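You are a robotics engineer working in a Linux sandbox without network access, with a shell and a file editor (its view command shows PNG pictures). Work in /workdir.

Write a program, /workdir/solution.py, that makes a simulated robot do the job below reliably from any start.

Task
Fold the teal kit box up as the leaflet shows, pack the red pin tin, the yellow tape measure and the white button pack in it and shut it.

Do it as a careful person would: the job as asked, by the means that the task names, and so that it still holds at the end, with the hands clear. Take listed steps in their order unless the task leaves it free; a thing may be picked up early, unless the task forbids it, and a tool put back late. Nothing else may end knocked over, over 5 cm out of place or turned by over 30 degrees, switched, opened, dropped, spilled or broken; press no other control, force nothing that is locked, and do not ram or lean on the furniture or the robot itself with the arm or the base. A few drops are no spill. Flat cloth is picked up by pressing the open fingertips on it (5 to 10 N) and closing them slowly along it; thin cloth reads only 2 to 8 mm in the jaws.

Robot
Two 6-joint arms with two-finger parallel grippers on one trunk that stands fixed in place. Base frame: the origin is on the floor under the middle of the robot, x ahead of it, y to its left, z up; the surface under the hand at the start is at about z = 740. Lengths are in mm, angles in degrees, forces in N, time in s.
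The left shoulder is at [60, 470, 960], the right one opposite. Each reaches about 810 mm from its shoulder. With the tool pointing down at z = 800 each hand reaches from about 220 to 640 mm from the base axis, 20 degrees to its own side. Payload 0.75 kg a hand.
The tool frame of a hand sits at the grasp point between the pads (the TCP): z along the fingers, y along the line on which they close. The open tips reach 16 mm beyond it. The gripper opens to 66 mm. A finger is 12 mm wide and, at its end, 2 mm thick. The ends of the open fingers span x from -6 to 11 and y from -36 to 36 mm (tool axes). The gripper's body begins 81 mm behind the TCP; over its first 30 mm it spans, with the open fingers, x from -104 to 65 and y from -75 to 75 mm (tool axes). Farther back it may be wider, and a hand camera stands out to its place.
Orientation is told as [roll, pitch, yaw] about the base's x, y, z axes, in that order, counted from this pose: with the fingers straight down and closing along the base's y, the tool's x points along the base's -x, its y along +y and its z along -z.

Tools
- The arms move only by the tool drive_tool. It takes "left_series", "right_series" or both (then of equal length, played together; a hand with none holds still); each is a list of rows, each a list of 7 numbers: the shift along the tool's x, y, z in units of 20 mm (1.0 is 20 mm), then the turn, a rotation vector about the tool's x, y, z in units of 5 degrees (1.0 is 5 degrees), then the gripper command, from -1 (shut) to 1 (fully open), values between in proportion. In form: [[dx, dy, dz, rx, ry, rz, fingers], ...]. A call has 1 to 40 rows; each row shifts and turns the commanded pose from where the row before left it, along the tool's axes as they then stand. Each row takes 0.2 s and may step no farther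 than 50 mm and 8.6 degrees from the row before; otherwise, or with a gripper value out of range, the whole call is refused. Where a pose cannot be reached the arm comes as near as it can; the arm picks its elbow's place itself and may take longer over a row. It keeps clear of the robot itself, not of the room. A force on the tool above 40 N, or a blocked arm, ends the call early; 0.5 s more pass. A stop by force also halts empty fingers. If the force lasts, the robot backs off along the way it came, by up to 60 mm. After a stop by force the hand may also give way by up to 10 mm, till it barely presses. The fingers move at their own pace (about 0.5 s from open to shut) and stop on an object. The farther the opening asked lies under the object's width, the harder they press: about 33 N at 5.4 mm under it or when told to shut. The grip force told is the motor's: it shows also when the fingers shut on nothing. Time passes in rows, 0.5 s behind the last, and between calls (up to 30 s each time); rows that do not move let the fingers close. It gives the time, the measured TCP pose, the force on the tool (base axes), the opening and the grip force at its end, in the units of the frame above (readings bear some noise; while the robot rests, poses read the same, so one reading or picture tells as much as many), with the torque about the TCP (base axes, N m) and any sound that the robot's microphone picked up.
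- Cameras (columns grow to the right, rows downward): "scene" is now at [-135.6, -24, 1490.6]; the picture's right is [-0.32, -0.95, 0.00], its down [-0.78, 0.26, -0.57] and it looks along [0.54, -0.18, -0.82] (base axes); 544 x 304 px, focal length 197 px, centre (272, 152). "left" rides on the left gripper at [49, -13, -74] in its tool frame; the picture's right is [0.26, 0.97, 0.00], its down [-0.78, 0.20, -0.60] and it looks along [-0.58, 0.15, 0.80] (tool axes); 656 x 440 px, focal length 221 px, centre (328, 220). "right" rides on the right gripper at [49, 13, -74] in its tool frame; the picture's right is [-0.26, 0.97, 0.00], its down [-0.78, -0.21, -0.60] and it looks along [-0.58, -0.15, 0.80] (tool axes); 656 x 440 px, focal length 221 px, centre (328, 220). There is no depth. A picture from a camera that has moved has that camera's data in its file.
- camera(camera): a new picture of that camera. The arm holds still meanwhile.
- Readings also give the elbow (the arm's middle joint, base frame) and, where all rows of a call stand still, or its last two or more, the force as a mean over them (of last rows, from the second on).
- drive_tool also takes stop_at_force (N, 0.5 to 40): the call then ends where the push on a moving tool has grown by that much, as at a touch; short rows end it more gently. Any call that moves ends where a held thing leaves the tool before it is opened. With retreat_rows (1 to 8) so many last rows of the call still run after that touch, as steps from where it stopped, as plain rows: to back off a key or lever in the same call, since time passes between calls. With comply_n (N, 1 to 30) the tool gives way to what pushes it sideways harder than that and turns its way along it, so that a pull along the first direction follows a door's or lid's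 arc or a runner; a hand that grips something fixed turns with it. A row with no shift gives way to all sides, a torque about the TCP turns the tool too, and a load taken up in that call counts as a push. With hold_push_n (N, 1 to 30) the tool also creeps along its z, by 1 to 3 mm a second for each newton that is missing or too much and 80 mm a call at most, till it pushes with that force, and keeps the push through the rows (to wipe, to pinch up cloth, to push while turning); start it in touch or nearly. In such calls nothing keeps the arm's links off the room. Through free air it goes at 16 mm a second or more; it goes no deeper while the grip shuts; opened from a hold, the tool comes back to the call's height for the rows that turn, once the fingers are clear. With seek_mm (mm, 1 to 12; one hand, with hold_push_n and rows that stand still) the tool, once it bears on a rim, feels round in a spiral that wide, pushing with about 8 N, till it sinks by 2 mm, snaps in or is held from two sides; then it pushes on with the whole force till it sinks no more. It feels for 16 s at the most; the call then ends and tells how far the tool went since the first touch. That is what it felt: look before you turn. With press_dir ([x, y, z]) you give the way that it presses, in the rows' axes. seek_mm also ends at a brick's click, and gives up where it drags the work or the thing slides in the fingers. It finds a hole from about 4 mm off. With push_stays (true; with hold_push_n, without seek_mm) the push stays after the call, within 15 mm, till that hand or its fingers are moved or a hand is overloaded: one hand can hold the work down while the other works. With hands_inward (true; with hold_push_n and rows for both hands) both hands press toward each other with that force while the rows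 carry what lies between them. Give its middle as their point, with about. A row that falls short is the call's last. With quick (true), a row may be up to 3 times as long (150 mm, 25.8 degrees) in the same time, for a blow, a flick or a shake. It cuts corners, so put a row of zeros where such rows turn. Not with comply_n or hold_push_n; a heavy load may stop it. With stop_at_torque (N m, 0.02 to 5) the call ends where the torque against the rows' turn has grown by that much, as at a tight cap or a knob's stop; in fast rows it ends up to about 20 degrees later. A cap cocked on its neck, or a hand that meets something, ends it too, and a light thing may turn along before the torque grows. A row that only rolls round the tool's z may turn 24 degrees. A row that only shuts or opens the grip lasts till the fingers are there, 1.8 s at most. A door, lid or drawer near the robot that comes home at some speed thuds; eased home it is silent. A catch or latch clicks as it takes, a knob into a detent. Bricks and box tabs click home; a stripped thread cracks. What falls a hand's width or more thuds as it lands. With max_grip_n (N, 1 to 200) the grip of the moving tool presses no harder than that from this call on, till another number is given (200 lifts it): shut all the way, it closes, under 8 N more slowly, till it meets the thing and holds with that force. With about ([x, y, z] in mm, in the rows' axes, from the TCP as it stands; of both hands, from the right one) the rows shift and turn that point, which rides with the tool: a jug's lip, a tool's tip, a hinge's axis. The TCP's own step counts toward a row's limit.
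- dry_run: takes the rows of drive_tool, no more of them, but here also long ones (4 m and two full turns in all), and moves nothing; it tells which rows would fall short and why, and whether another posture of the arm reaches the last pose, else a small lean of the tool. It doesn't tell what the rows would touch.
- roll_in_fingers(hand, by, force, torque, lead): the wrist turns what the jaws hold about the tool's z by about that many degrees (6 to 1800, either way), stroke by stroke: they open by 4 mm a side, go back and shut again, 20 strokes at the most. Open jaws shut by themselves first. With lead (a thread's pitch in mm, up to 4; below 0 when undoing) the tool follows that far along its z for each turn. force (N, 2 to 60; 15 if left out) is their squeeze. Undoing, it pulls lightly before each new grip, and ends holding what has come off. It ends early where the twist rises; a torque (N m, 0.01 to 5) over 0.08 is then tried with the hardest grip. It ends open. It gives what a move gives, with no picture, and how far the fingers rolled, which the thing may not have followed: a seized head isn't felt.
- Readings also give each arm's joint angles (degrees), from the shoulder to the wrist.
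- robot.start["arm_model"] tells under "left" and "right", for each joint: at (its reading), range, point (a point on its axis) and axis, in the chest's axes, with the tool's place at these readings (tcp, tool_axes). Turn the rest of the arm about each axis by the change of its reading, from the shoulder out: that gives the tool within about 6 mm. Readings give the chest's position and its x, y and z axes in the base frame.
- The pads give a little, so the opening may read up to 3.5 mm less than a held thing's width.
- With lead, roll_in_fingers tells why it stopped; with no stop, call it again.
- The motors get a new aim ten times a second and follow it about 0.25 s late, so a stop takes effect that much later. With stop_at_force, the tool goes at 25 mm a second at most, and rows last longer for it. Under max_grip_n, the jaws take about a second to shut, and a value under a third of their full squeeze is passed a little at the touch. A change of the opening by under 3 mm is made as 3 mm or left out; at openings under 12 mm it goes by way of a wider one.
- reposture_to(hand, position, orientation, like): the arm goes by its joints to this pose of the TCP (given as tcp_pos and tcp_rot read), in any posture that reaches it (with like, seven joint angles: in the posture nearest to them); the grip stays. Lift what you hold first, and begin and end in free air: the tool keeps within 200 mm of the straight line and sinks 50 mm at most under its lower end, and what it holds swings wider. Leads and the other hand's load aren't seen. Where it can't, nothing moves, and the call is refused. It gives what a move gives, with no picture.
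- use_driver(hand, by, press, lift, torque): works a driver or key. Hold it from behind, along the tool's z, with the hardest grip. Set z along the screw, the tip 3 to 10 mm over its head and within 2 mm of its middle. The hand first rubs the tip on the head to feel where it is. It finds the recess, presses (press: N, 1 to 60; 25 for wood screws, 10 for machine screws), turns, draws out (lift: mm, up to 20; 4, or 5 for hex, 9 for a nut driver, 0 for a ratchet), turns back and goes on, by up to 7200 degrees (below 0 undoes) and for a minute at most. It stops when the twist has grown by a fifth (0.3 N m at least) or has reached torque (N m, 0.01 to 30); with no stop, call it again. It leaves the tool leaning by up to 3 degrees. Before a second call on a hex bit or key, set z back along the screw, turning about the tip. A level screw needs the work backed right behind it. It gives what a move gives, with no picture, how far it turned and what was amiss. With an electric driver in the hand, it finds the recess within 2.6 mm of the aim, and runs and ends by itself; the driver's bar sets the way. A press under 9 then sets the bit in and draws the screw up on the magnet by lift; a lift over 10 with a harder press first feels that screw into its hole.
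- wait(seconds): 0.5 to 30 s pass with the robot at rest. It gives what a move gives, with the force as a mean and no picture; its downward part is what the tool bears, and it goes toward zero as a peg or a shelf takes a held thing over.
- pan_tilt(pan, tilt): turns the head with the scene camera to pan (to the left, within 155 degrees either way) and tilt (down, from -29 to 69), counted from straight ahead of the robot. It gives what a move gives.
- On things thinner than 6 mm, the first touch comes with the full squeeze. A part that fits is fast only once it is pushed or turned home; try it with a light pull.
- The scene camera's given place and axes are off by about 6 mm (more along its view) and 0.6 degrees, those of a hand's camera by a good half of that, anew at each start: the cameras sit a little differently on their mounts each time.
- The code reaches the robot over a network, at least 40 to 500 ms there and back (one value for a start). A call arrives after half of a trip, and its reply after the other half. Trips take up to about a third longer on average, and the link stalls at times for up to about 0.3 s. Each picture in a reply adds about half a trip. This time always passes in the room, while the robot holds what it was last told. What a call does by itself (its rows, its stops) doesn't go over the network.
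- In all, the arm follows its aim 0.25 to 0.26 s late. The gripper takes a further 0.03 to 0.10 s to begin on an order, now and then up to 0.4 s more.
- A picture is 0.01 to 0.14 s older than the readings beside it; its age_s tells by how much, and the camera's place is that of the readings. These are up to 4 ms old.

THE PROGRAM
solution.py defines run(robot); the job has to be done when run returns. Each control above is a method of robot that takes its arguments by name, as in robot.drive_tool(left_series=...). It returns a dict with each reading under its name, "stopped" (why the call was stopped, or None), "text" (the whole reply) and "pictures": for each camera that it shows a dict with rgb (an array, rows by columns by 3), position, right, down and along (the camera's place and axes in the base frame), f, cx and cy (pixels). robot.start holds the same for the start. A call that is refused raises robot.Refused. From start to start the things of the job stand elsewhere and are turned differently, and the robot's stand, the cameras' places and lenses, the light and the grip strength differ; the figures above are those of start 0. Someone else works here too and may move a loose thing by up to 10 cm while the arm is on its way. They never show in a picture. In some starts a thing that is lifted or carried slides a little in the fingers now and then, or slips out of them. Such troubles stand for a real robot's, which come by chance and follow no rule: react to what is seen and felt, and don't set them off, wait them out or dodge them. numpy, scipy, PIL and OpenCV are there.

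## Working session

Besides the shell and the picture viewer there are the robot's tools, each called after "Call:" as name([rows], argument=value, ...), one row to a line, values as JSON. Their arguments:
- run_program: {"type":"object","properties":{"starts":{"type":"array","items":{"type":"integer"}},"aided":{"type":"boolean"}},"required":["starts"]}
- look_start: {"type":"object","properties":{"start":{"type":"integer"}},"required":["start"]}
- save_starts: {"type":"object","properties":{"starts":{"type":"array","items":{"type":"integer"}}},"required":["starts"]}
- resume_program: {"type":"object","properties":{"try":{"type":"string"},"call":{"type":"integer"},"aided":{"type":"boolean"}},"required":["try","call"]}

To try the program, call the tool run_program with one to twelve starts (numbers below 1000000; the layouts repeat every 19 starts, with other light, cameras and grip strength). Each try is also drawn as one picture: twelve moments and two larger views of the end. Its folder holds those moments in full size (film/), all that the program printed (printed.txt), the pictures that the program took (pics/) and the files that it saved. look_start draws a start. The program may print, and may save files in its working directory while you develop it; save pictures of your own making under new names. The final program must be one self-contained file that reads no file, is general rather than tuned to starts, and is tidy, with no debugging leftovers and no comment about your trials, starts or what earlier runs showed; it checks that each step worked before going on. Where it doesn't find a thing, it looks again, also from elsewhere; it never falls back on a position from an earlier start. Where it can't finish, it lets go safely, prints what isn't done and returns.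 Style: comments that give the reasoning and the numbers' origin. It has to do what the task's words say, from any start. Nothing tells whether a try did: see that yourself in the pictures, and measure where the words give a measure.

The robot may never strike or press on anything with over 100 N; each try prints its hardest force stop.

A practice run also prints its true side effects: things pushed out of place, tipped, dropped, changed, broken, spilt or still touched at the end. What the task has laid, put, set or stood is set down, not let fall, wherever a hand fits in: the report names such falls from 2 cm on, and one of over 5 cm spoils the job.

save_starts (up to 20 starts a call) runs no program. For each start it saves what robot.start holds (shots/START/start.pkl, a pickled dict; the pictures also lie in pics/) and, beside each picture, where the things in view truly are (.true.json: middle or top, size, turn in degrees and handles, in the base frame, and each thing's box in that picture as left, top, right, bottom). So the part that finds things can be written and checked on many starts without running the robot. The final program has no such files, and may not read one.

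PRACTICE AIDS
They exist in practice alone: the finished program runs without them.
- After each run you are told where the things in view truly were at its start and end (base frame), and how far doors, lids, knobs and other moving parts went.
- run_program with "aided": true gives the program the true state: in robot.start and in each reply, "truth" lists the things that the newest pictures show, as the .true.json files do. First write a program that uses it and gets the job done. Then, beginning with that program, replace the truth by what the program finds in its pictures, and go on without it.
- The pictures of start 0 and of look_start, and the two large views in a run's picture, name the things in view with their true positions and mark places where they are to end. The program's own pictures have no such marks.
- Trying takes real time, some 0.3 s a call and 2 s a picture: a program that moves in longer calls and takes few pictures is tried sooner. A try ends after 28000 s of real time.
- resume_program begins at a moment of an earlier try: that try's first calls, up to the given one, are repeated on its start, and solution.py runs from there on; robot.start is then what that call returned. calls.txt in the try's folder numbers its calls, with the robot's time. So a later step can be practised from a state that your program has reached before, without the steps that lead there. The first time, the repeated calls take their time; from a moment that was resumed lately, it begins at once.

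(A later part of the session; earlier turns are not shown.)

```bash
cd /workdir/dev; cat src/i_pack.py src/b_watch.py src/b_x_things.py
```

```text
# ---------------------------------------------------------------------------------------------
# Packing, which is the right hand's work.
# ---------------------------------------------------------------------------------------------
# Where each may lie in the box, as (u, v, direction of its length). These leave room for the fingers
# beside it, and for the wings and the tuck flap along the walls.
SLOTS = {TIN: ((-39, 25, 0), (-31, 26, 90)), PACK: ((39, 25, 0), (31, 25, 90)), TAPE: ((0, -33, 90),)}
# The share of its outline that has to show. Bright patches of the table can make up half of the white pack's.
SHOWS = {TIN: 0.55, TAPE: 0.55, PACK: 0.66}
# The things weigh under 1 N, and the pack is a light carton.
LIGHT_GRIP = 12.0


class Packer(Lid):
    def __init__(self, body):
        super().__init__(body)
        self.things = {}

    def in_box(self, points):
        return np.all(np.abs(self.box.local(points)[..., :2]) < (HALF_WIDTH, HALF_DEPTH), -1)

    def spot(self, name, sights, reach, hidden=0.0):
        """Looks for a thing within reach mm of its last place, and in the box. Tells whether it shows, but for a hidden share."""
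        def level(inside):
            def heights(placings):
                points = np.c_[placings[:, :2], on_table(placings)]
                height = TABLE + CARD if inside else np.where(self.board.gap(points[:, None]) < 0, BOARD_TOP, TABLE)
                return np.where(self.in_box(points) == inside, height, np.nan)
            return heights

        last = self.things.get(name, Thing(name, self.board.centre, 0))
        found = [Thing.find(name, sights, level(inside), (*middle[:2], last.yaw), (span, span, 90), inside)
                 for inside, middle, span in ((False, last.foot, reach), (True, self.box.origin, 72)) if reach > 100 or inside == self.in_box(last.foot)]
        thing, share = max(found, key=lambda pair: pair[1])
        shows = share > SHOWS[name] * (1 - hidden)
        if shows:
            self.things[name] = thing
        return shows

    def find_thing(self, name):
        """Looks for a thing from where the right hand is, and then from over the board, the box and the way between."""
        if self.spot(name, [self.sight('right')], 135 if name in self.things else 200):
            return
        for share, heading in ((0, 0), (1, 70), (0.5, 30), (0, 60), (0.5, 90), (1, 20)):
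            over = self.board.centre + (self.box.origin - self.board.centre) * share
            lookout = Pose(over + rot(Z, heading) @ vec(-50, 0, 170), aim(heading, 90), FULL_OPENING)
            if self.margin('right', lookout) > 0 and self.route('right', lookout):
                self.go('right', lookout)
            if self.spot(name, [self.sight('right'), self.sight('scene')], 300):
                return
        raise Failed(f'the {name} cannot be found')

    def best_pick(self, thing, tilt):
        """The margin, and the turn and lean with which the right hand best takes a thing at a tilt."""
        def rated(turn, lean):
            pick = self.pick_pose(thing, turn, tilt, lean)
            margin = min(AMPLE, *(self.margin('right', pose, False) for pose in (pick, pick.free(80))))
            if self.in_box(thing.foot):
                margin = min(margin, clearance([pick], raised(self.box)) + 8)
            return margin - abs(lean) / 2 - abs(self.arms['right'].joints(pick)[5]) / 100 + 1, turn, lean

        turns = range(0, 360, 180 if thing.length > thing.width else 45)
        return max(rated(turn, lean) for turn in turns for lean in (0, 7, -7, 14, -14))

    def pick_pose(self, thing, turn, tilt, lean):
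        return thing.grip(thing.yaw + turn, tilt, thing.width + 10 if self.in_box(thing.foot) else FULL_OPENING, lean)

    def pack_step(self, name):
        """Its settings are the grip's turn, tilt and lean, and the slot with the hand's heading there."""
        picks = {tilt: self.best_pick(self.things[name], tilt) for tilt in (0, 12, -12, 25, -25)}

        def step(box):
            box = made_up(box).but(back=max(box['back'], 46))
            points = raised(box)
            for tilt, (reach, turn, lean) in picks.items():
                for u, v, yaw in SLOTS[name]:
                    for heading in (yaw, yaw + 180):
                        put = Thing(name, box.at(u, v, CARD), yaw).grip(heading, tilt, SIZES[name][1] + 7)
                        yield Way(((turn, tilt, lean), (u, v, heading)), {'right': [put.free(85), put]}, min(reach, clearance([put], points) + 8))
        return step

    def reach_for(self, name):
        """Brings the open hand to just over a thing, and looks at it on the way, since it may be moved meanwhile.
        Gives the settings of the step."""
        self.arms['right'].correct(0 * Z)
        for attempt in range(5):
            (margin, way), before = self.choose(self.pack_step(name)), self.things[name]
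            if margin < -12:
                raise Failed(f'the right hand cannot bring the {name} into the box')
            self.go('right', self.pick_pose(before, *way.settings[0]).free(90))
            self.find_thing(name)
            pick = self.pick_pose(self.things[name], *way.settings[0])
            if self.arms['right'].goal.steps_to(pick.free(90), 30) == 1:
                self.body.fly('right', pick.free(36), within=2)
                # From so near, the fingers hide a part of it.
                if self.spot(name, [self.sight('right')], 9, 0.3) or attempt:
                    return way.settings
        raise Failed(f'the {name} does not stay in sight')

    def holds(self, name):
        """The pads give by up to 3.5 mm."""
        return -5 < self.arms['right'].opening - SIZES[name][1] < 3 and self.body.reply['right_gripper_force'] > 3

    def slid(self, slot, put):
        """How far a thing has slid in the jaws, as the hand's camera shows, from where it would lie in its slot."""
        due, sights = slot.foot + self.arms['right'].pose.p - put.p, [self.sight('right')]
        thing, share = max((Thing.find(slot.name, sights, lambda placings: np.full(len(placings), due[2] - down),
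                                       (*due[:2], slot.yaw), (18, 18, 0), True) for down in (-4, 0, 4, 8, 12)), key=lambda pair: pair[1])
        # So near, and half hidden by the fingers, it is placed to 4 mm only; and it cannot have slid toward a finger.
        slid = thing.foot - due
        return slid * (share > 0.4 and abs(slid @ put.R[:, 1]) < 3 and length(slid) > 6.5)

    def set_down(self, pose):
        """Lowers what the hand holds till it bears a little, and lets go."""
        body, shut = self.body, pose.but(opening=0)
        body.fly('right', shut.free(58), within=1.5)
        body.fly('right', shut.free(9), step=8, within=2)
        body.move('right', shut.but(push=-3 * Z), step=3)
        body.play({'right': [pose.but(p=self.arms['right'].pose.p)] * 5})
        body.fly('right', pose.free(20), pose.free(95), step=10)

    def carry(self, name, tilt, place):
        """Takes the thing that is held over the box, and sets it into its slot unless it slips out on the way.
        It has settled square to the jaws, so the hand no longer leans."""
        u, v, heading = place
        for _ in range(4):
            slot = Thing(name, self.box.at(u, v, CARD), self.box['yaw'] + heading)
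            put = slot.grip(slot.yaw, tilt, slot.width + 7)
            if self.body.looked and self.sure and self.arms['right'].goal.steps_to(put.but(opening=0).free(85), 20) == 1:
                self.set_down(put.shifted(-self.slid(slot, put)))
                self.things[name] = slot
                return
            self.go('right', put.but(opening=0).free(85))
            self.observe('right')
            if not self.holds(name):
                return self.body.move('right', self.arms['right'].goal.but(opening=FULL_OPENING), step=10)
        raise Stopped('the box cannot be made out')

    @guarded
    def bring(self, name):
        body, (grip, place) = self.body, self.reach_for(name)
        pick = self.pick_pose(self.things[name], *grip)
        body.fly('right', pick.free(30), within=1.5)
        body.fly('right', pick, step=8)
        body.play({'right': [pick.but(opening=0)] * 8}, max_grip_n=LIGHT_GRIP)
        if not self.holds(name):
            return body.move('right', pick, pick, pick.free(90), step=8)
        try:
            body.fly('right', pick.but(opening=0).free(85), step=14)
            self.carry(name, grip[1], place)
        except Stopped:
            if self.holds(name):
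                self.go('right', pick.but(opening=0).free(85))
                self.set_down(pick)
            raise

    def off_slot(self, name):
        """How far (mm) the end of a thing lies from where it should, in the nearest of its slots."""
        thing = self.things[name]
        turned = [abs(sin(thing.yaw - self.box['yaw'] - yaw)) * (thing.length > thing.width) for _, _, yaw in SLOTS[name]]
        return min(length(thing.foot - self.box.at(u, v, CARD)) + turn * thing.length / 3 for (u, v, _), turn in zip(SLOTS[name], turned))

    def pack(self, name):
        # The wings have 8 mm of room beside the slots.
        for leeway in (7, 7, 9, 12, 20):
            self.bring(name)
            self.observe('right')
            self.find_thing(name)
            if self.off_slot(name) < leeway:
                return
        raise Failed(f'the {name} does not get to its place in the box')


# ---------------------------------------------------------------------------------------------
# Following the box. After each step its place and creases are searched for about what the step
# should have left, and then fitted. A sight is a view with the camera that took it.
# ---------------------------------------------------------------------------------------------
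# What speaks for an edge: rows by what shows just inside it, columns by what shows just outside.
EVIDENCE = np.zeros((6, 6), np.float32)
EVIDENCE[ROOM], EVIDENCE[TEAL] = -1, (0.2, 0.4, 1, 0, 1, 0.2)
# How far the edges move (mm) for each degree of a crease, or each unit of the placing.
LEVERS = {**dict.fromkeys(CREASES, 0.9), 'x': 1, 'y': 1, 'yaw': 2.6, 'front': 1.5, 'back': 3.0, 'lid': 2.6}
EARS = ('far back ear', 'near back ear', 'far front ear', 'near front ear')
# The angles at which a crease can be at rest.
RESTS = {**dict.fromkeys(CREASES, (-4, 98)), **dict.fromkeys(EARS, (-45, 125)), 'inner': (-10, 120), 'lid': (-20, 98)}
# Creases that are searched together, since either moves the same edges.
SEARCHES = [('far',), ('near',), *zip(EARS), ('front', 'top'), ('top', 'inner'), ('back', 'lid'), ('far wing',), ('near wing',), ('tuck',)]
# A fitted box, its values' standard errors, the cameras' errors, and the share and count of its edge points that were borne out.
Fit = namedtuple('Fit', 'box errors cameras share count')


def shape_in(view, camera, corners):
    """The convex outline of some points in a picture, as far as they lie in front of the camera."""
    depth = view.depth(camera, corners) - 15
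    a, b = np.nonzero((depth[:, None] > 0) & (depth < 0))
    cuts = corners[a] + (corners[b] - corners[a]) * (depth[a] / (depth[a] - depth[b]))[:, None]
    pixels = np.round(view.project(camera, np.vstack([corners[depth > 0], cuts]))).astype(np.int32)
    return cv2.convexHull(pixels) if len(pixels) else np.zeros((1, 1, 2), np.int32)


class Clues:
    """What a picture shows of some panels: the teal and the rims that the box's other, known panels do not explain."""

    def __init__(self, view, camera, box, known):
        self.view, self.camera = view, camera
        faces, rims = np.zeros((2, view.height, view.width), np.uint8)
        for name in known:
            p, R = box.frame(name)
            corners = np.array([(*corner, height) for corner in PANELS[name].outline for height in (0, CARD)])
            shape = shape_in(view, camera, p + corners @ R.T)
            cv2.polylines(cv2.fillConvexPoly(faces, shape, 1), [shape], True, 1, 3)
            cv2.polylines(rims, [shape], True, int(R[2, 2] < 0.9), 9 if view.name in HANDS else 3)
        self.kind = np.where(faces & (view.kind == TEAL), np.uint8(KNOWN), view.kind)
        self.rim = np.minimum(cv2.dilate(view.rim, np.ones((3, 3))) / 12, 1) * (1 - rims)

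    def shown(self, image, local):
        return self.view.nearest(image, local[..., :2] * (self.view.f / np.maximum(local[..., 2:], 1e-3)) + np.float32(self.view.centre))

    def agreement(self, boxes, name, blur):
        """How well a panel of each of a stack of boxes agrees with the picture, where it may be off by blur mm.
        One panel may hide another, so only bare room inside a panel counts against it."""
        (p, R), every = boxes.frame(name), int(np.clip(blur / 1.5, 2, 4))
        middle, out, cut = (part[::every] for part in EDGES[name])
        origin = np.float32((p - self.camera[0]) @ self.camera[1])[..., None, :]
        axes = np.float32(np.swapaxes(R, -1, -2) @ self.camera[1])
        middle, out, normal = origin + np.float32(middle) @ axes, np.float32(out) @ axes, axes[..., 2:, :]
        face = middle - normal * np.sign(np.sum(origin * normal, -1, keepdims=True)) * CARD / 2
        step = out * np.maximum(middle[..., 2:] * 1.5 / self.view.f, np.float32(blur))
        score = EVIDENCE.take(self.shown(self.kind, face - step) * len(EVIDENCE) + self.shown(self.kind, face + step))
        if blur < 5:
            score += self.shown(self.rim, middle) * (cut & (np.sum(middle * out, -1) < 0))
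        return score.sum(-1) * every / 2


def search(sights, box, doubt, keys, names, known=(), least=0.0):
    """Searches some of the box's values on a coarse grid and then on a fine one, by the look of some panels.
    The less a value is in doubt, the more it takes to change it."""
    clues = [Clues(view, camera, box, known) for view, camera in sights]
    levers, found = np.array([LEVERS[key] for key in keys]), box
    spans = np.maximum(np.minimum([3.5 * doubt[key] for key in keys], 100) * levers, least)
    # The grid's step (mm) is as fine as some hundred trials allow.
    step = max(2.5, (np.prod(2 * spans) / (600 + 50 * least)) ** (1 / len(keys)))
    while True:
        grid = np.meshgrid(*[found[key] + np.arange(-n, n + 1) * step / lever for key, n, lever in zip(keys, np.ceil(spans / step), levers)])
        trials = found.but({key: np.clip(values.ravel(), *RESTS.get(key, (-np.inf, np.inf))) for key, values in zip(keys, grid)})
        score = sum(clue.agreement(trials, name, max(2.5, 0.8 * step)) for clue in clues for name in names)
        score = score - sum(((trials[key] - box[key]) / max(doubt[key], least / lever)) ** 2 for key, lever in zip(keys, levers))
        found = found.but({key: trials[key][score.argmax()] for key in keys})
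        if step < 3:
            return found
        spans, step = np.full(len(keys), step), max(2.5, step / 3)


def fit_box(sights, box, doubt):
    """Fits the box, and a small error of each camera, to the edges."""
    keys = [*PLACE, *CREASES]
    # What the calibration leaves: about 2.5 mm and 0.4 degrees for a hand's camera; the scene camera does not move.
    spread = np.concatenate([[doubt[key] for key in keys]] + [np.repeat((2.5, 0.4) if view.name in HANDS else (1, 0.07), 3) for view, _ in sights])

    def unpack(x):
        errors = x[len(keys):].reshape(-1, 6)
        return [moved(camera, error) for (_, camera), error in zip(sights, errors)], box.but({key: box[key] + d for key, d in zip(keys, x)})

    def misses(x):
        cameras, placed = unpack(x)
        return np.concatenate([m.misses(camera, placed) for m, camera in zip(matches, cameras)])

    x = np.zeros(len(spread))
    for reach in (8, 5, 3):
        cameras, placed = unpack(x)
        matches = [Matches(view, camera, placed, reach if view.name in HANDS else reach / 2) for (view, _), camera in zip(sights, cameras)]
        by_box, by_camera = zip(*[m.slopes(camera, placed) for m, camera in zip(matches, cameras)])
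        x, errors = robust_fit(misses, spread, x, reach / 3, np.hstack([np.vstack(by_box), block_diag(*by_camera)]))
    good = np.sum(np.abs(misses(x)) < 1.2)
    return Fit(unpack(x)[1], dict(zip(keys, errors)), x[len(keys):].reshape(-1, 6), good / max(sum(m.due for m in matches), 1), good)


def follow_box(sights, box, doubt, wide=0.0):
    """Finds the box near where it should be, or within wide mm of that."""
    loose = {part for name in CREASES if doubt[name] > 10 for part in hanging_on(name)}
    found = search(sights, box, doubt, PLACE, [name for name in PANELS if name not in loose], least=wide)
    for keys in SEARCHES:
        moving = hanging_on(keys[0])
        if max(doubt[key] for key in keys) > 2:
            # Panels on a loose crease that is searched later would mislead.
            later = {part for name in hanging_on(keys[-1])[1:] if doubt[name] > 10 and name != 'inner' for part in hanging_on(name)}
            found = search(sights, found, doubt, keys, [name for name in moving if name not in later],
                           [name for name in PANELS if name not in loose and name not in moving])
            loose -= set(moving) - later
    return fit_box(sights, found, doubt)


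# ---------------------------------------------------------------------------------------------
# The other things on the table. Each has a known outline, which is slid over the pictures till
# its colour is on the inner side of that outline and not on the outer one.
# ---------------------------------------------------------------------------------------------
# Length, width and height (mm), in the order of packing.
TIN, TAPE, PACK = SIZES = {'red pin tin': (66, 44, 20), 'yellow tape measure': (50, 50, 19), 'white button pack': (70, 46, 21)}
BOARD_TOP = TABLE + 9


def rectangle(long, wide):
    return np.array([(-1, -1), (1, -1), (1, 1), (-1, 1)]) * [long / 2, wide / 2]


def ramp(values, low, high):
    return np.clip((values - low) / (high - low), 0, 1)


def likeness(view, name, on_card=False):
    """How much each pixel looks like a thing; nan where the robot or the card hides what is there."""
    red, green, blue = cv2.split(view.rgb.astype(np.float32) + 8)
    grey = ramp(np.min([red, green, blue], 0) / np.max([red, green, blue], 0), 0.5, 0.78)
    # In wood, green lies midway between red and blue; in the tin it is level with blue, even where its gloss turns it pink.
    image = {TIN: lambda: ramp((red + blue - 2 * green) / red, 0.03, 0.2),
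             TAPE: lambda: ramp((np.minimum(red, green) - blue) / np.maximum(red, green), 0.34, 0.56),
             # White has no colour, even in the shade. Against the grey table only its step in brightness tells it.
             PACK: lambda: grey * np.minimum(red, blue) / 45 if on_card else grey / 2 + np.log(np.minimum(red, blue)) / 0.3,
             'board': lambda: ramp(1 - blue / red, 0.2, 0.42),
             'leaflet': lambda: ramp((green + blue) / red, 2.4, 3.0)}[name]()
    hidden = (UNSEEN, DARK) if name != PACK or on_card else (UNSEEN, DARK, TEAL)
    return np.where(np.isin(view.kind, hidden if name in (PACK, 'board') else UNSEEN), np.nan, image)


def locate(sights, images, shape, level, middle, spans, steps):
    """Searches placings (x, y, yaw) about a middle, on ever finer grids. A shape is the points of its edges, their outward
    directions, and which of them show only from their outer side; level(placings) is the height of its foot, or nan.
    Gives the best placing, and the share of its edges that the best of the pictures bears out."""
    points, outward, sided = shape
    spans, steps = vec(*spans), vec(*steps)

    def shares(placings):
        R = np.swapaxes(rot(Z, placings[:, 2]), -1, -2)
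        at, out = np.c_[placings[:, :2], level(placings)][:, None] + points @ R, outward @ R
        for (view, camera), image in zip(sights, images):
            # An edge is blurred over about 3 px.
            blur = np.maximum(1.5 * view.depth(camera, at)[..., None] / view.f, 0.7 * steps[0])
            inner, outer = (view.sample(image, view.project(camera, at + side * blur * out), np.nan) for side in (-1, 1))
            shown = ~sided | (np.sum((camera[0] - at) * out, -1) > 0)
            yield np.nansum(np.clip(inner - outer, -1, 1) * shown, 1) / np.sum(~sided)

    while True:
        axes = [centre + np.arange(-n, n + 1) * step for centre, n, step in zip(middle, np.ceil(spans / steps), steps)]
        placings = np.stack(np.meshgrid(*axes), -1).reshape(-1, 3)
        placings = placings[np.isfinite(level(placings))]
        scores = np.concatenate([sum(shares(some)) for some in np.array_split(placings, len(placings) // 2000 + 1)])
        middle = placings[scores.argmax()]
        if steps[0] < 0.6:
            return middle, max(shares(middle[None]))[0]
        spans, steps = np.minimum(spans, 1.5 * steps), steps / 2.5


def on_table(placings):
    return np.full(len(placings), TABLE)


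class Leaflet:
    """It stands on a foot line 420 mm long, is 265 mm high and leans back by 30 degrees."""
    # Its two large, dark drawings, as (leftward from the middle, up the sheet).
    DRAWINGS = ([(-165, 15), (-87, 15), (-87, 84), (-165, 84)], [(14, 17), (80, 47), (81, 67), (39, 91), (-28, 68), (-27, 43)])
    SHEET = np.array([Y, vec(sin(30), 0, cos(30)), 0 * Z])

    def __init__(self, foot, yaw):
        self.foot, self.R = vec(foot[0], foot[1], TABLE), rot(Z, yaw)

    @classmethod
    def find(cls, sights, box):
        """It faces the robot from beyond the blank."""
        points, outward = (np.vstack(part) @ cls.SHEET for part in zip(*(along_outline(drawing, 28, 0) for drawing in cls.DRAWINGS)))
        placing, share = locate(sights, [likeness(view, 'leaflet') for view, _ in sights], (points, outward, np.zeros(len(points), bool)),
                                on_table, (box['x'] + 230, box['y'] + 50, 0), (140, 200, 24), (14, 14, 8))
        return cls(placing, placing[2]) if share > 0.4 else None

    def gap(self, points, beside=0.0):
        local = (points - self.foot) @ self.R
        local[..., 0] = local[..., 0] * cos(30) - local[..., 2] * sin(30)
        return block_gap(local, vec(0, -210 - beside, -50), vec(400, 210 + beside, 265 + beside)) - 4

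    def blank_out(self, view, camera):
        """Its drawings are teal as well; patches of teal that lie wholly on it are not to be taken for the box."""
        corners = self.foot + np.array([(y, up, 0) for y in (-210, 210) for up in (0, 306)]) @ self.SHEET @ self.R.T
        sheet = cv2.fillConvexPoly(np.zeros_like(view.kind), shape_in(view, camera, corners), 1)
        count, patches = cv2.connectedComponents(np.uint8(view.kind == TEAL), connectivity=4)
        on, off = (np.bincount(patches[sheet == side], minlength=count) for side in (1, 0))
        view.kind[(patches > 0) & (on > 20 * off)[patches]] = DARK


class Board:
    """The notions board, 100 by 270 mm, taken as high as the things on it."""

    def __init__(self, centre, yaw):
        self.centre, self.R = vec(centre[0], centre[1], TABLE), rot(Z, yaw)

    @classmethod
    def find(cls, sights):
        points, outward = along_outline(rectangle(100, 270), 30, 6)
        placing, share = locate(sights, [likeness(view, 'board') for view, _ in sights], (points, outward, np.zeros(len(points), bool)),
                                on_table, (450, -240, 0), (210, 240, 90), (15, 15, 10))
        return cls(placing, placing[2]) if share > 0.35 else None

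    def gap(self, points):
        return block_gap((points - self.centre) @ self.R, vec(-50, -135, -50), vec(50, 135, 31))


class Thing:
    """A thing to be packed: the middle of its underside, and the direction of its length."""

    def __init__(self, name, foot, yaw):
        self.name, self.foot, self.yaw = name, np.array(foot, float), yaw
        self.length, self.width, self.height = SIZES[name]

    @classmethod
    def find(cls, name, sights, level, middle, spans, on_card=False):
        """Looks for it within spans of a placing. Gives it, or None, and how well it shows."""
        long, wide, high = SIZES[name]
        outline = rectangle(long, wide) if long > wide else (wide / 2 - 0.5) * np.array([(cos(a), sin(a)) for a in range(0, 360, 24)])
        # The edges are rounded off by about 2 mm.
        (top, outward), (foot, _) = (along_outline(outline, 12, height) for height in (high - 2, 2))
        shape = (np.vstack([top, foot]), np.vstack([outward, outward]), np.arange(2 * len(top)) >= len(top))
        placing, share = locate(sights, [likeness(view, name, on_card) for view, _ in sights], shape, level, middle,
                                (*spans[:2], spans[2] * (long > wide)), (9, 9, 22.5))
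        return cls(name, (*placing[:2], level(placing[None])[0]), placing[2]), share

    def grip(self, heading, tilt, opening, lean=0.0):
        """The hand across its width, tilted along its length and leaning sideways, the tips 4 mm over its foot."""
        R = rot(rot(Z, heading) @ X, lean) @ aim(heading, 90 - tilt)
        return Pose(self.foot + (10 + abs(lean) / 4) * Z + 6 * R[:, 2], R, opening)
```

```bash
cd /workdir/dev; cat src/e_place.py spy.py truth.py
```

```text
# ---------------------------------------------------------------------------------------------
# Placing the box. The strip between the deck and the leaflet is hardly wider than the blank, so
# before a step the box is slid, if need be, to a place that leaves room for it and for the next.
# ---------------------------------------------------------------------------------------------
# Fingers hold on card about twice as well as card holds on the table (0.8 against 0.4).
TABLE_FRICTION, SLIDING_PRESS = 0.4, 9.0
PLACINGS = np.stack(np.meshgrid(np.arange(264, 470, 6.0), np.arange(-40, 381, 20.0), np.arange(-35, 26, 5.0)), -1).reshape(-1, 3)


class Way:
    """One way of doing a step: its settings, each hand's key poses in the frame of the box (the first is
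    where it hovers and looks), and the gap that these leave to the box and between the hands.
    A step is given as a function that yields its ways for a box, the best liked first."""

    def __init__(self, settings, poses, gap):
        self.settings, self.poses, self.gap = settings, poses, gap
        if len(poses) == 2:
            self.gap = min(gap, *(hands_gap(a, b) for a in poses['left'][1:] for b in poses['right'][1:]))


def handles(hand):
    """The step of pressing on the box to slide it: the left hand on the flat lid, the right on the flat front or the floor."""
    def step(box):
        if hand == 'left':
            places = (200, 150, 245) if box['back'] < 4 else ()
        else:
            places = ((-105, -162) if box['front'] + box['top'] + box['inner'] < 5 else ()) + (-20, 25)
        points = raised(box)
        for elevation in (80, 64, 48):
            for v in places:
                for u in (0, 45, -45):
                    for heading in (-75, -30) if hand == 'left' else (70,):
                        pose = touching(box.at(u, v, CARD), aim(heading, elevation), -SLIDING_PRESS * Z)
                        yield Way(pose, {hand: [pose]}, clearance([pose], points))
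    return step


class Placer(Room):
    def rate(self, step, placings):
        """For each placing of the box, the best margin among a step's ways, and the way that has it."""
        best, chosen = np.full(len(placings), -25.0), np.full(len(placings), None)
        for way in step(self.box.placed(0 * Z)):
            margin = np.full(len(placings), min(way.gap, AMPLE))
            for hand, poses in way.poses.items():
                rolls = np.full((len(placings), 2), np.nan)
                for pose in poses[::-1]:
                    rivals = margin > best + 1
                    if rivals.any():
                        placed, before = pose.placed(placings[rivals]), rolls[rivals]
                        rolls[rivals] = self.arms[hand].joints(placed)[:, 3::2]
                        # The wrist's two rolls cannot go on past half a turn.
                        wraps = np.any(np.abs(rolls[rivals] - before) > 180, axis=1)
                        margin[rivals] = np.minimum(margin[rivals], self.margin(hand, placed) - 100 * wraps)
            better = margin > best + 1
            best[better], chosen[better] = margin[better], way
            if np.all(best >= AMPLE - 1):
                break
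        return best, chosen

    def choose(self, step):
        margins, ways = self.rate(step, self.box.placing[None])
        return margins[0], ways[0]

    def best_handle(self, hand, placings):
        """The way for a hand to press on the box that has the best margin at the worst of some placings."""
        best = (-np.inf, None)
        for way in handles(hand)(self.box.placed(0 * Z)):
            margin = min(way.gap, self.margin(hand, way.settings.placed(placings)).min())
            if margin > best[0] + 1:
                best = (margin, way.settings)
            if margin > 8:
                break
        return best

    def slide_path(self, end):
        """Placings that lead from the box's to another, past the leaflet and the board: margin and list."""
        start = self.box.placing
        near = min(start[0], end[0])
        best, allowed = (-np.inf, None), min(*self.lying_margin(self.box, np.array([start, end])), 5) - 2
        for via in (start, vec(near, end[1], start[2]), vec(near, start[1], end[2]), vec(near, *np.maximum(start, end)[1:])):
            path = [start]
            for corner in (via, end):
                count = int(np.ceil(length((corner - path[-1]) * [1, 1, 4]) / 6))
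                path += list(np.linspace(path[-1], corner, count + 1)[1:])
            margin = self.lying_margin(self.box, np.array(path)).min() - allowed
            if margin > best[0]:
                best = (margin, np.array(path))
            if margin >= 0:
                break
        return best

    def best_placing(self, steps, later):
        """Where the box should go for some steps, with an eye to some later ones; None if there is no such place."""
        # The table ends 375 mm before the leaflet.
        placings = PLACINGS[PLACINGS[:, 0] >= min(self.box['x'], self.leaflet.foot[0] - 260)]
        lying = self.lying_margin(self.box, placings)
        placings, margin = placings[lying > 0], lying[lying > 0]
        for step in steps:
            margin = np.minimum(self.rate(step, placings)[0], margin)
            placings, margin = placings[margin > -15], margin[margin > -15]
        for hand in HANDS:
            margin = np.minimum(margin, self.rate(handles(hand), placings)[0] + 6)
        good = margin > margin.max(initial=-15) - 6
        placings, worth = placings[good], margin[good]
        # A mm of margin is worth 25 mm of sliding, and a slide that is saved about 150 mm.
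        worth -= length((placings - self.box.placing) * [1, 1, 3]) / 25
        share = np.ones(len(placings))
        for following in later:
            share = np.minimum(share, np.clip((self.rate(following, placings)[0] + 2) / 10, 0, 1))
            worth += 6 * share
        best = (-np.inf, None)
        for i in np.argsort(-worth)[:60]:
            if worth[i] <= best[0]:
                break
            ends = np.array([self.box.placing, placings[i]])
            lack = min(0, self.slide_path(placings[i])[0], *(self.best_handle(hand, ends)[0] for hand in HANDS))
            if worth[i] + 3 * lack > best[0] and lack > -8:
                best = (worth[i] + 3 * lack, placings[i])
        return best[1]

    @guarded
    def slide(self, placing):
        """Both hands press on the box and take it to a placing."""
        body, arms, placings = self.body, self.arms, self.slide_path(placing)[1]
        paths = {hand: list(map(self.best_handle(hand, placings)[1].placed, placings)) for hand in HANDS}
        for hand, path in paths.items():
            self.go(hand, path[0].free(70))
        self.observe(*HANDS)
        if length(self.box.placing - placings[0]) > 6:
            return
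        for hand, path in paths.items():
            body.fly(hand, path[0].free(10), within=2)
        self.expect(moved=length(placing - placings[0]) / 3)
        bearing = body.play({hand: body.path(hand, [path[0].free(), path[0]], 3) for hand, path in paths.items()})
        if not bearing or not body.play({hand: [b.but(push=b.push + (b.p - a.p) / max(length(b.p - a.p), 2) * TABLE_FRICTION * SLIDING_PRESS)
                                                for a, b in zip(path, path[1:])] for hand, path in paths.items()}):
            raise Stopped('the box does not slide')
        # The arms are soft, so they are led on by what they still lack.
        lack = {hand: (paths[hand][-1].p - arms[hand].pose.p) * [1, 1, 0] for hand in HANDS}
        if max(map(length, lack.values())) > 3:
            body.play({hand: body.path(hand, [arms[hand].goal.shifted(lack[hand])], 3) for hand in HANDS})
        ends = {hand: paths[hand][-1].but(p=arms[hand].pose.p) for hand in HANDS}
        body.play({hand: body.path(hand, [end, end.free(), end.free(15)], 5) + [end.free(z) for z in (33, 52, 70)] for hand, end in ends.items()})
        self.box, self.doubt = self.box.placed(placing), {**self.doubt, 'x': 10, 'y': 10, 'yaw': 3}
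        self.observe(*HANDS)

    def make_room(self, steps, later, slides):
        """Slides the box unless some steps have their margins where it lies; each slide that was made already makes less do.
        Tells whether it tried."""
        margin = min(self.choose(step)[0] for step in steps)
        if margin >= -min(4 * slides, 9) or slides > 4:
            return False
        placing = self.best_placing(steps, later)
        if placing is not None and length((placing - self.box.placing) * [1, 1, 3]) > 4:
            self.slide(placing)
        return True

    @guarded
    def hover(self, hovers, away):
        for hand in HANDS:
            if hand not in hovers or hand in away and len(hovers) == 2 and hands_gap(self.arms[hand].goal, hovers[other(hand)]) < 10:
                self.park(hand)
        for hand in away:
            self.go(hand, hovers[hand])
        self.observe(*hovers)

    def get_ready(self, step, later=(), also=()):
        """Makes room for a step and maybe some more, takes the hands to where they hover for it, and looks at the box
        from there, since it may have been moved meanwhile. Gives the settings of the best way to do the step."""
        slides = 0
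        for _ in range(12):
            if not self.sure:
                self.look_around()
            if self.make_room([step, *also], later, slides):
                slides += 1
                continue
            margin, way = self.choose(step)
            if margin < -15:
                break
            hovers = {hand: poses[0].placed(self.box.placing) for hand, poses in way.poses.items()}
            away = [hand for hand, pose in hovers.items() if self.arms[hand].goal.steps_to(pose, 45) > 1]
            if not away and self.body.looked:
                return way.settings
            self.hover(hovers, away)
        raise Failed('there is no room on the table for the next step')


# ------------------------------- development only -------------------------------
import pickle, glob, time, sys, types, traceback
np.set_printoptions(suppress=True, precision=1, linewidth=200)
T0 = time.time()
LOG = open('log.txt', 'w')
def log(*a): print(*a, file=LOG, flush=True)
SHORT = {'left side': 'near', 'right side': 'far', 'left front ear': 'near front ear', 'right front ear': 'far front ear', 'left back ear': 'near back ear',
         'right back ear': 'far back ear', 'front wall': 'front', 'wall top': 'top', 'inner wall': 'inner', 'back wall': 'back', 'lid': 'lid', 'left lid wing': 'near wing', 'right lid wing': 'far wing'}
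ABBR = {'far': 'F', 'near': 'N', 'front': 'fr', 'top': 'to', 'inner': 'in', 'back': 'ba', 'lid': 'li', 'tuck': 'tu', 'far wing': 'Fw', 'near wing': 'Nw', 'far front ear': 'Ff', 'near front ear': 'Nf', 'far back ear': 'Fb', 'near back ear': 'Nb'}
class Spy:
    def __init__(s, robot, n=0):
        s.robot = robot; s.start = robot.start; s.Refused = robot.Refused; s.n = n; s.truth = robot.start.get('truth'); s.last = robot.start; s.bad = 0; s.known = {}; s.things = {}; s.shown = {}; s.note()
    def __getattr__(s, name):
        def call(**kw):
            r = getattr(s.robot, name)(**kw); s.n += 1; s.truth = r.get('truth', s.truth); s.note()
            if 'left_tcp_pos' in r: s.last = r
            if r.get('t', 0) > VARIANT.get('limit', 1e9) or time.time() - T0 > VARIANT.get('wall', 1e9): raise RuntimeError('time cap')
            extra = [l for l in r['text'].split('\n') if not l.startswith(('t:', 'left_', 'right_', 'chest', 'left joints', 'right joints', 'head', 'taken', 'stops so far'))]
            if extra: log('   !', s.n, str(extra)[:220])
            return r
        return call
    def note(s):
        for t in s.truth or []:
            s.things[t['name']] = t
            if t['name'] == 'teal kit box': s.known.update(x=t['centre'][0], y=t['centre'][1], yaw=t['yaw'], z=t['centre'][2], tilt=t['tilt'])
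            elif 'now' in t and t['name'].startswith('teal'): s.known[SHORT.get(t['name'][13:], 'tuck')] = t['now']
    def state(s): return {k: v for k, v in s.known.items() if k not in ('z', 'tilt')}
    def brief(s, full=False):
        out = [f'{ABBR.get(k, k)}={v:g}' for k, v in s.known.items() if (abs(v) > .5 and (k != 'z' or v > 742) if full else abs(v - s.shown.get(k, 0)) >= 1)]
        s.shown.update({k: v for k, v in s.known.items() if full or abs(v - s.shown.get(k, 0)) >= 1}); return ' '.join(out)
JOB = None
def who():
    skip = ('play', 'spy_play', 'move', 'fly', 'follow', 'release', 'who', '<listcomp>', '<dictcomp>', 'spy_look', 'look')
    return next(f'{f.name}' for f in traceback.extract_stack()[::-1] if f.name not in skip)
_play = Body.play
def spy_play(self, paths, free=False, **options):
    try: done = _play(self, paths, free, **options)
    except Stopped as e: log('   ! ', who(), e); raise
    box = JOB.box if JOB else None; parts = []
    for h in paths:
        a = self.arms[h]; R = box.R if box else np.eye(3)
        parts.append(f"{h[0]} {np.round(box.local(a.pose.p) if box else a.pose.p).astype(int)} e{(a.pose.p - a.goal.p + a.ahead) @ R} F{np.round(a.force @ R).astype(int)} o{a.opening:.0f} g{self.reply[h + '_gripper_force']:.0f}")
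    log(' ', self.robot.n, who(), *parts, '|', self.robot.brief()); return done
Body.play = spy_play
PICS = []
_look = Body.look
def spy_look(self, name):
    view = _look(self, name)
    PICS.append(dict(n=self.robot.n, name=name, q=view.q, opening=view.opening, truth=dict(self.robot.known), things=dict(self.robot.things), who=[f.name for f in traceback.extract_stack()[-9:-1]], prior=JOB.box.state if JOB and JOB.box else None,
                     cal={h: a.cal.values for h, a in self.arms.items()}, arms={h: (a.q, a.opening) for h, a in self.arms.items()}, scene_error=self.scene_error, frame=getattr(JOB, 'frame', None), doubt=dict(JOB.doubt), locked=JOB.locked))
    return view
Body.look = spy_look
def timed(cls, name, show=lambda *a: ''):
    f = getattr(cls, name)
    def g(self, *a, **k):
        t = time.process_time(); log(f'>{name}', *[x for x in a if isinstance(x, (str, int, float, np.ndarray))]); r = f(self, *a, **k)
        if show(r) != '': log(f'<{name}', show(r), f'cpu {time.process_time() - t:.1f}')
        return r
    setattr(cls, name, g)
timed(Placer, 'best_placing', lambda r: str(r)); timed(Folder, 'stroke'); timed(Folder, 'lift'); timed(Tray, 'push_ear'); timed(Tray, 'roll_front'); timed(Tray, 'crease_front'); timed(Lid, 'raise_back'); timed(Lid, 'push_shut'); timed(Packer, 'bring'); timed(Packer, 'slid', lambda r: str(r)); timed(Room, 'back_off'); timed(Room, 'look_around'); timed(Placer, 'slide')
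_choose = Placer.choose
def spy_choose(self, step):
    r = _choose(self, step); log('  margin', step.__qualname__.split('.')[0], round(r[0], 1)); return r
Placer.choose = spy_choose
def _mod():
    m = types.ModuleType('solmod'); sys.modules['solmod'] = m
    for k, v in list(globals().items()):
        if isinstance(v, type) and v.__module__ in (__name__, 'solmod', 'builtins') and k[0].isupper(): v.__module__ = 'solmod'; setattr(m, k, v)
def save(job, name):
    _mod(); body = job.body; r, rep = body.robot, body.reply; body.robot = None; body.reply = {k: v for k, v in rep.items() if k != 'pictures'}
    pickle.dump((r.n, r.known, r.things, job), open(f'ck_{name}.pkl', 'wb')); body.robot = r; body.reply = rep; log('CHECKPOINT', name, 'call', r.n, 't', rep['t'], r.brief(True))
def job_from(robot, run, name):
    global JOB
    _mod(); n, known, things, JOB = pickle.load(open(glob.glob(f'/workdir/runs/{run}*/ck_{name}.pkl')[0], 'rb'))
    JOB.body.robot = Spy(robot, n); JOB.body.robot.known = {**known, **JOB.body.robot.known}; JOB.body.robot.things = {**things, **JOB.body.robot.things}; return JOB
def to_seen(job, p, yaw):
    """true frame -> the frame of the calibration"""
    true, seen = job.frame; d = seen[2] - true[2]
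    return (rot(Z, d) @ (vec(p[0], p[1], 0) - true * [1, 1, 0]) + seen * [1, 1, 0])[:2], yaw + d
FITS = []
_follow_box = follow_box
def follow_box(*a):
    FITS.append(_follow_box(*a)); return FITS[-1]
def short(box): return ' '.join(f'{ABBR.get(k, k)}={v:.0f}' for k, v in box.state.items() if abs(v) > 3)
_observe = Room.observe
def spy_observe(self, *hands):
    FITS.clear(); _observe(self, *hands); r = self.body.robot; st = r.state()
    head = ('   ->', r.n, ''.join(h[0] for h in hands), ' '.join(f'{f.share:.2f}/{f.count}' for f in FITS), '' if self.sure else 'UNSURE', *[self.arms[h].offset for h in hands])
    if 'x' not in st: return log(*head, short(self.box))
    p, yaw = to_seen(self, (st['x'], st['y']), st['yaw']); true = self.box.but(st).placed((*p, yaw))
    d = {k: self.box[k] - true[k] for k in true.state}; d['inner'] += d['top']; d['top'] /= 2
    off = [k for k, v in d.items() if abs(v) > (3.5 if k in 'xy' else 1.5 if k == 'yaw' else 5)]
    bad = [k for k, v in d.items() if abs(v) > (8 if k in 'xy' else 4 if k == 'yaw' else 25 if 'ear' in k else 14)]
    log(*head, r.brief(True), *(['ERR'] + [f'{ABBR.get(k, k)} {self.box[k]:.0f}/{true[k]:.0f}' for k in off] if off else []), 'BAD' if bad else '')
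    if bad and VARIANT.get('help'): self.box, self.sure = true, True; log('   HELP', bad)
Room.observe = spy_observe
_spot = Packer.spot
def spy_spot(self, name, sights, *a):
    ok = _spot(self, name, sights, *a); t = self.body.robot.things.get(name); th = self.things.get(name)
    if t:
        p, yaw = to_seen(self, t['centre'], t['yaw'])
        log('   thing', name, ok, t['centre'], t['yaw'], t['tilt'], 'err', *([np.r_[th.foot - [*p, t['foot_top_z'][0]], (th.yaw - yaw + 90) % 180 - 90]] if ok else []))
    else: log('   thing', name, ok, *([th.foot, round(th.yaw)] if ok else []))
    return ok
Packer.spot = spy_spot
_calibrate = calibrate
def calibrate(views, box):
    r = _calibrate(views, box); log('CALIBRATE', r[2].placing, [(len(m), np.median(abs(m)).round(2).item()) for m in r[3]]); return r
def begin(robot):
    global JOB
    JOB = job = Job(Body(Spy(robot))); job.survey(); st = job.body.robot.state(); T = job.body.robot.things
    job.frame = (vec(st['x'], st['y'], st['yaw']) if 'x' in st else job.box.placing, job.box.placing)
    log('SURVEY', *job.frame, 'leaflet', job.leaflet.foot, 'board', job.board.centre, [(k, T[k]['centre']) for k in ('box leaflet', 'notions board') if k in T]); [log(a.cal.values) for a in job.arms.values()]
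    save(job, 'survey'); return job
def stages(job, first='fold_sides', last=None):
    names = ['fold_sides', 'fold_ears', 'lock_front', 'fold_flaps', 'stand_back', 'pack_all', 'shut']
    try:
        for name in names[names.index(first):names.index(last) + 1 if last else None]:
            getattr(job, name)(); save(job, name); pickle.dump(PICS, open('pics.pkl', 'wb'))
        print('done', end=' ')
    except Exception as e:
        log(traceback.format_exc()); print('failed in', name, repr(e)[:70], end=' ')
        if 'time cap' not in repr(e): job.withdraw()
    finally: pickle.dump(PICS, open('pics.pkl', 'wb'))
    print('t', round(job.body.reply['t']), 'wall', round(time.time() - T0))
```

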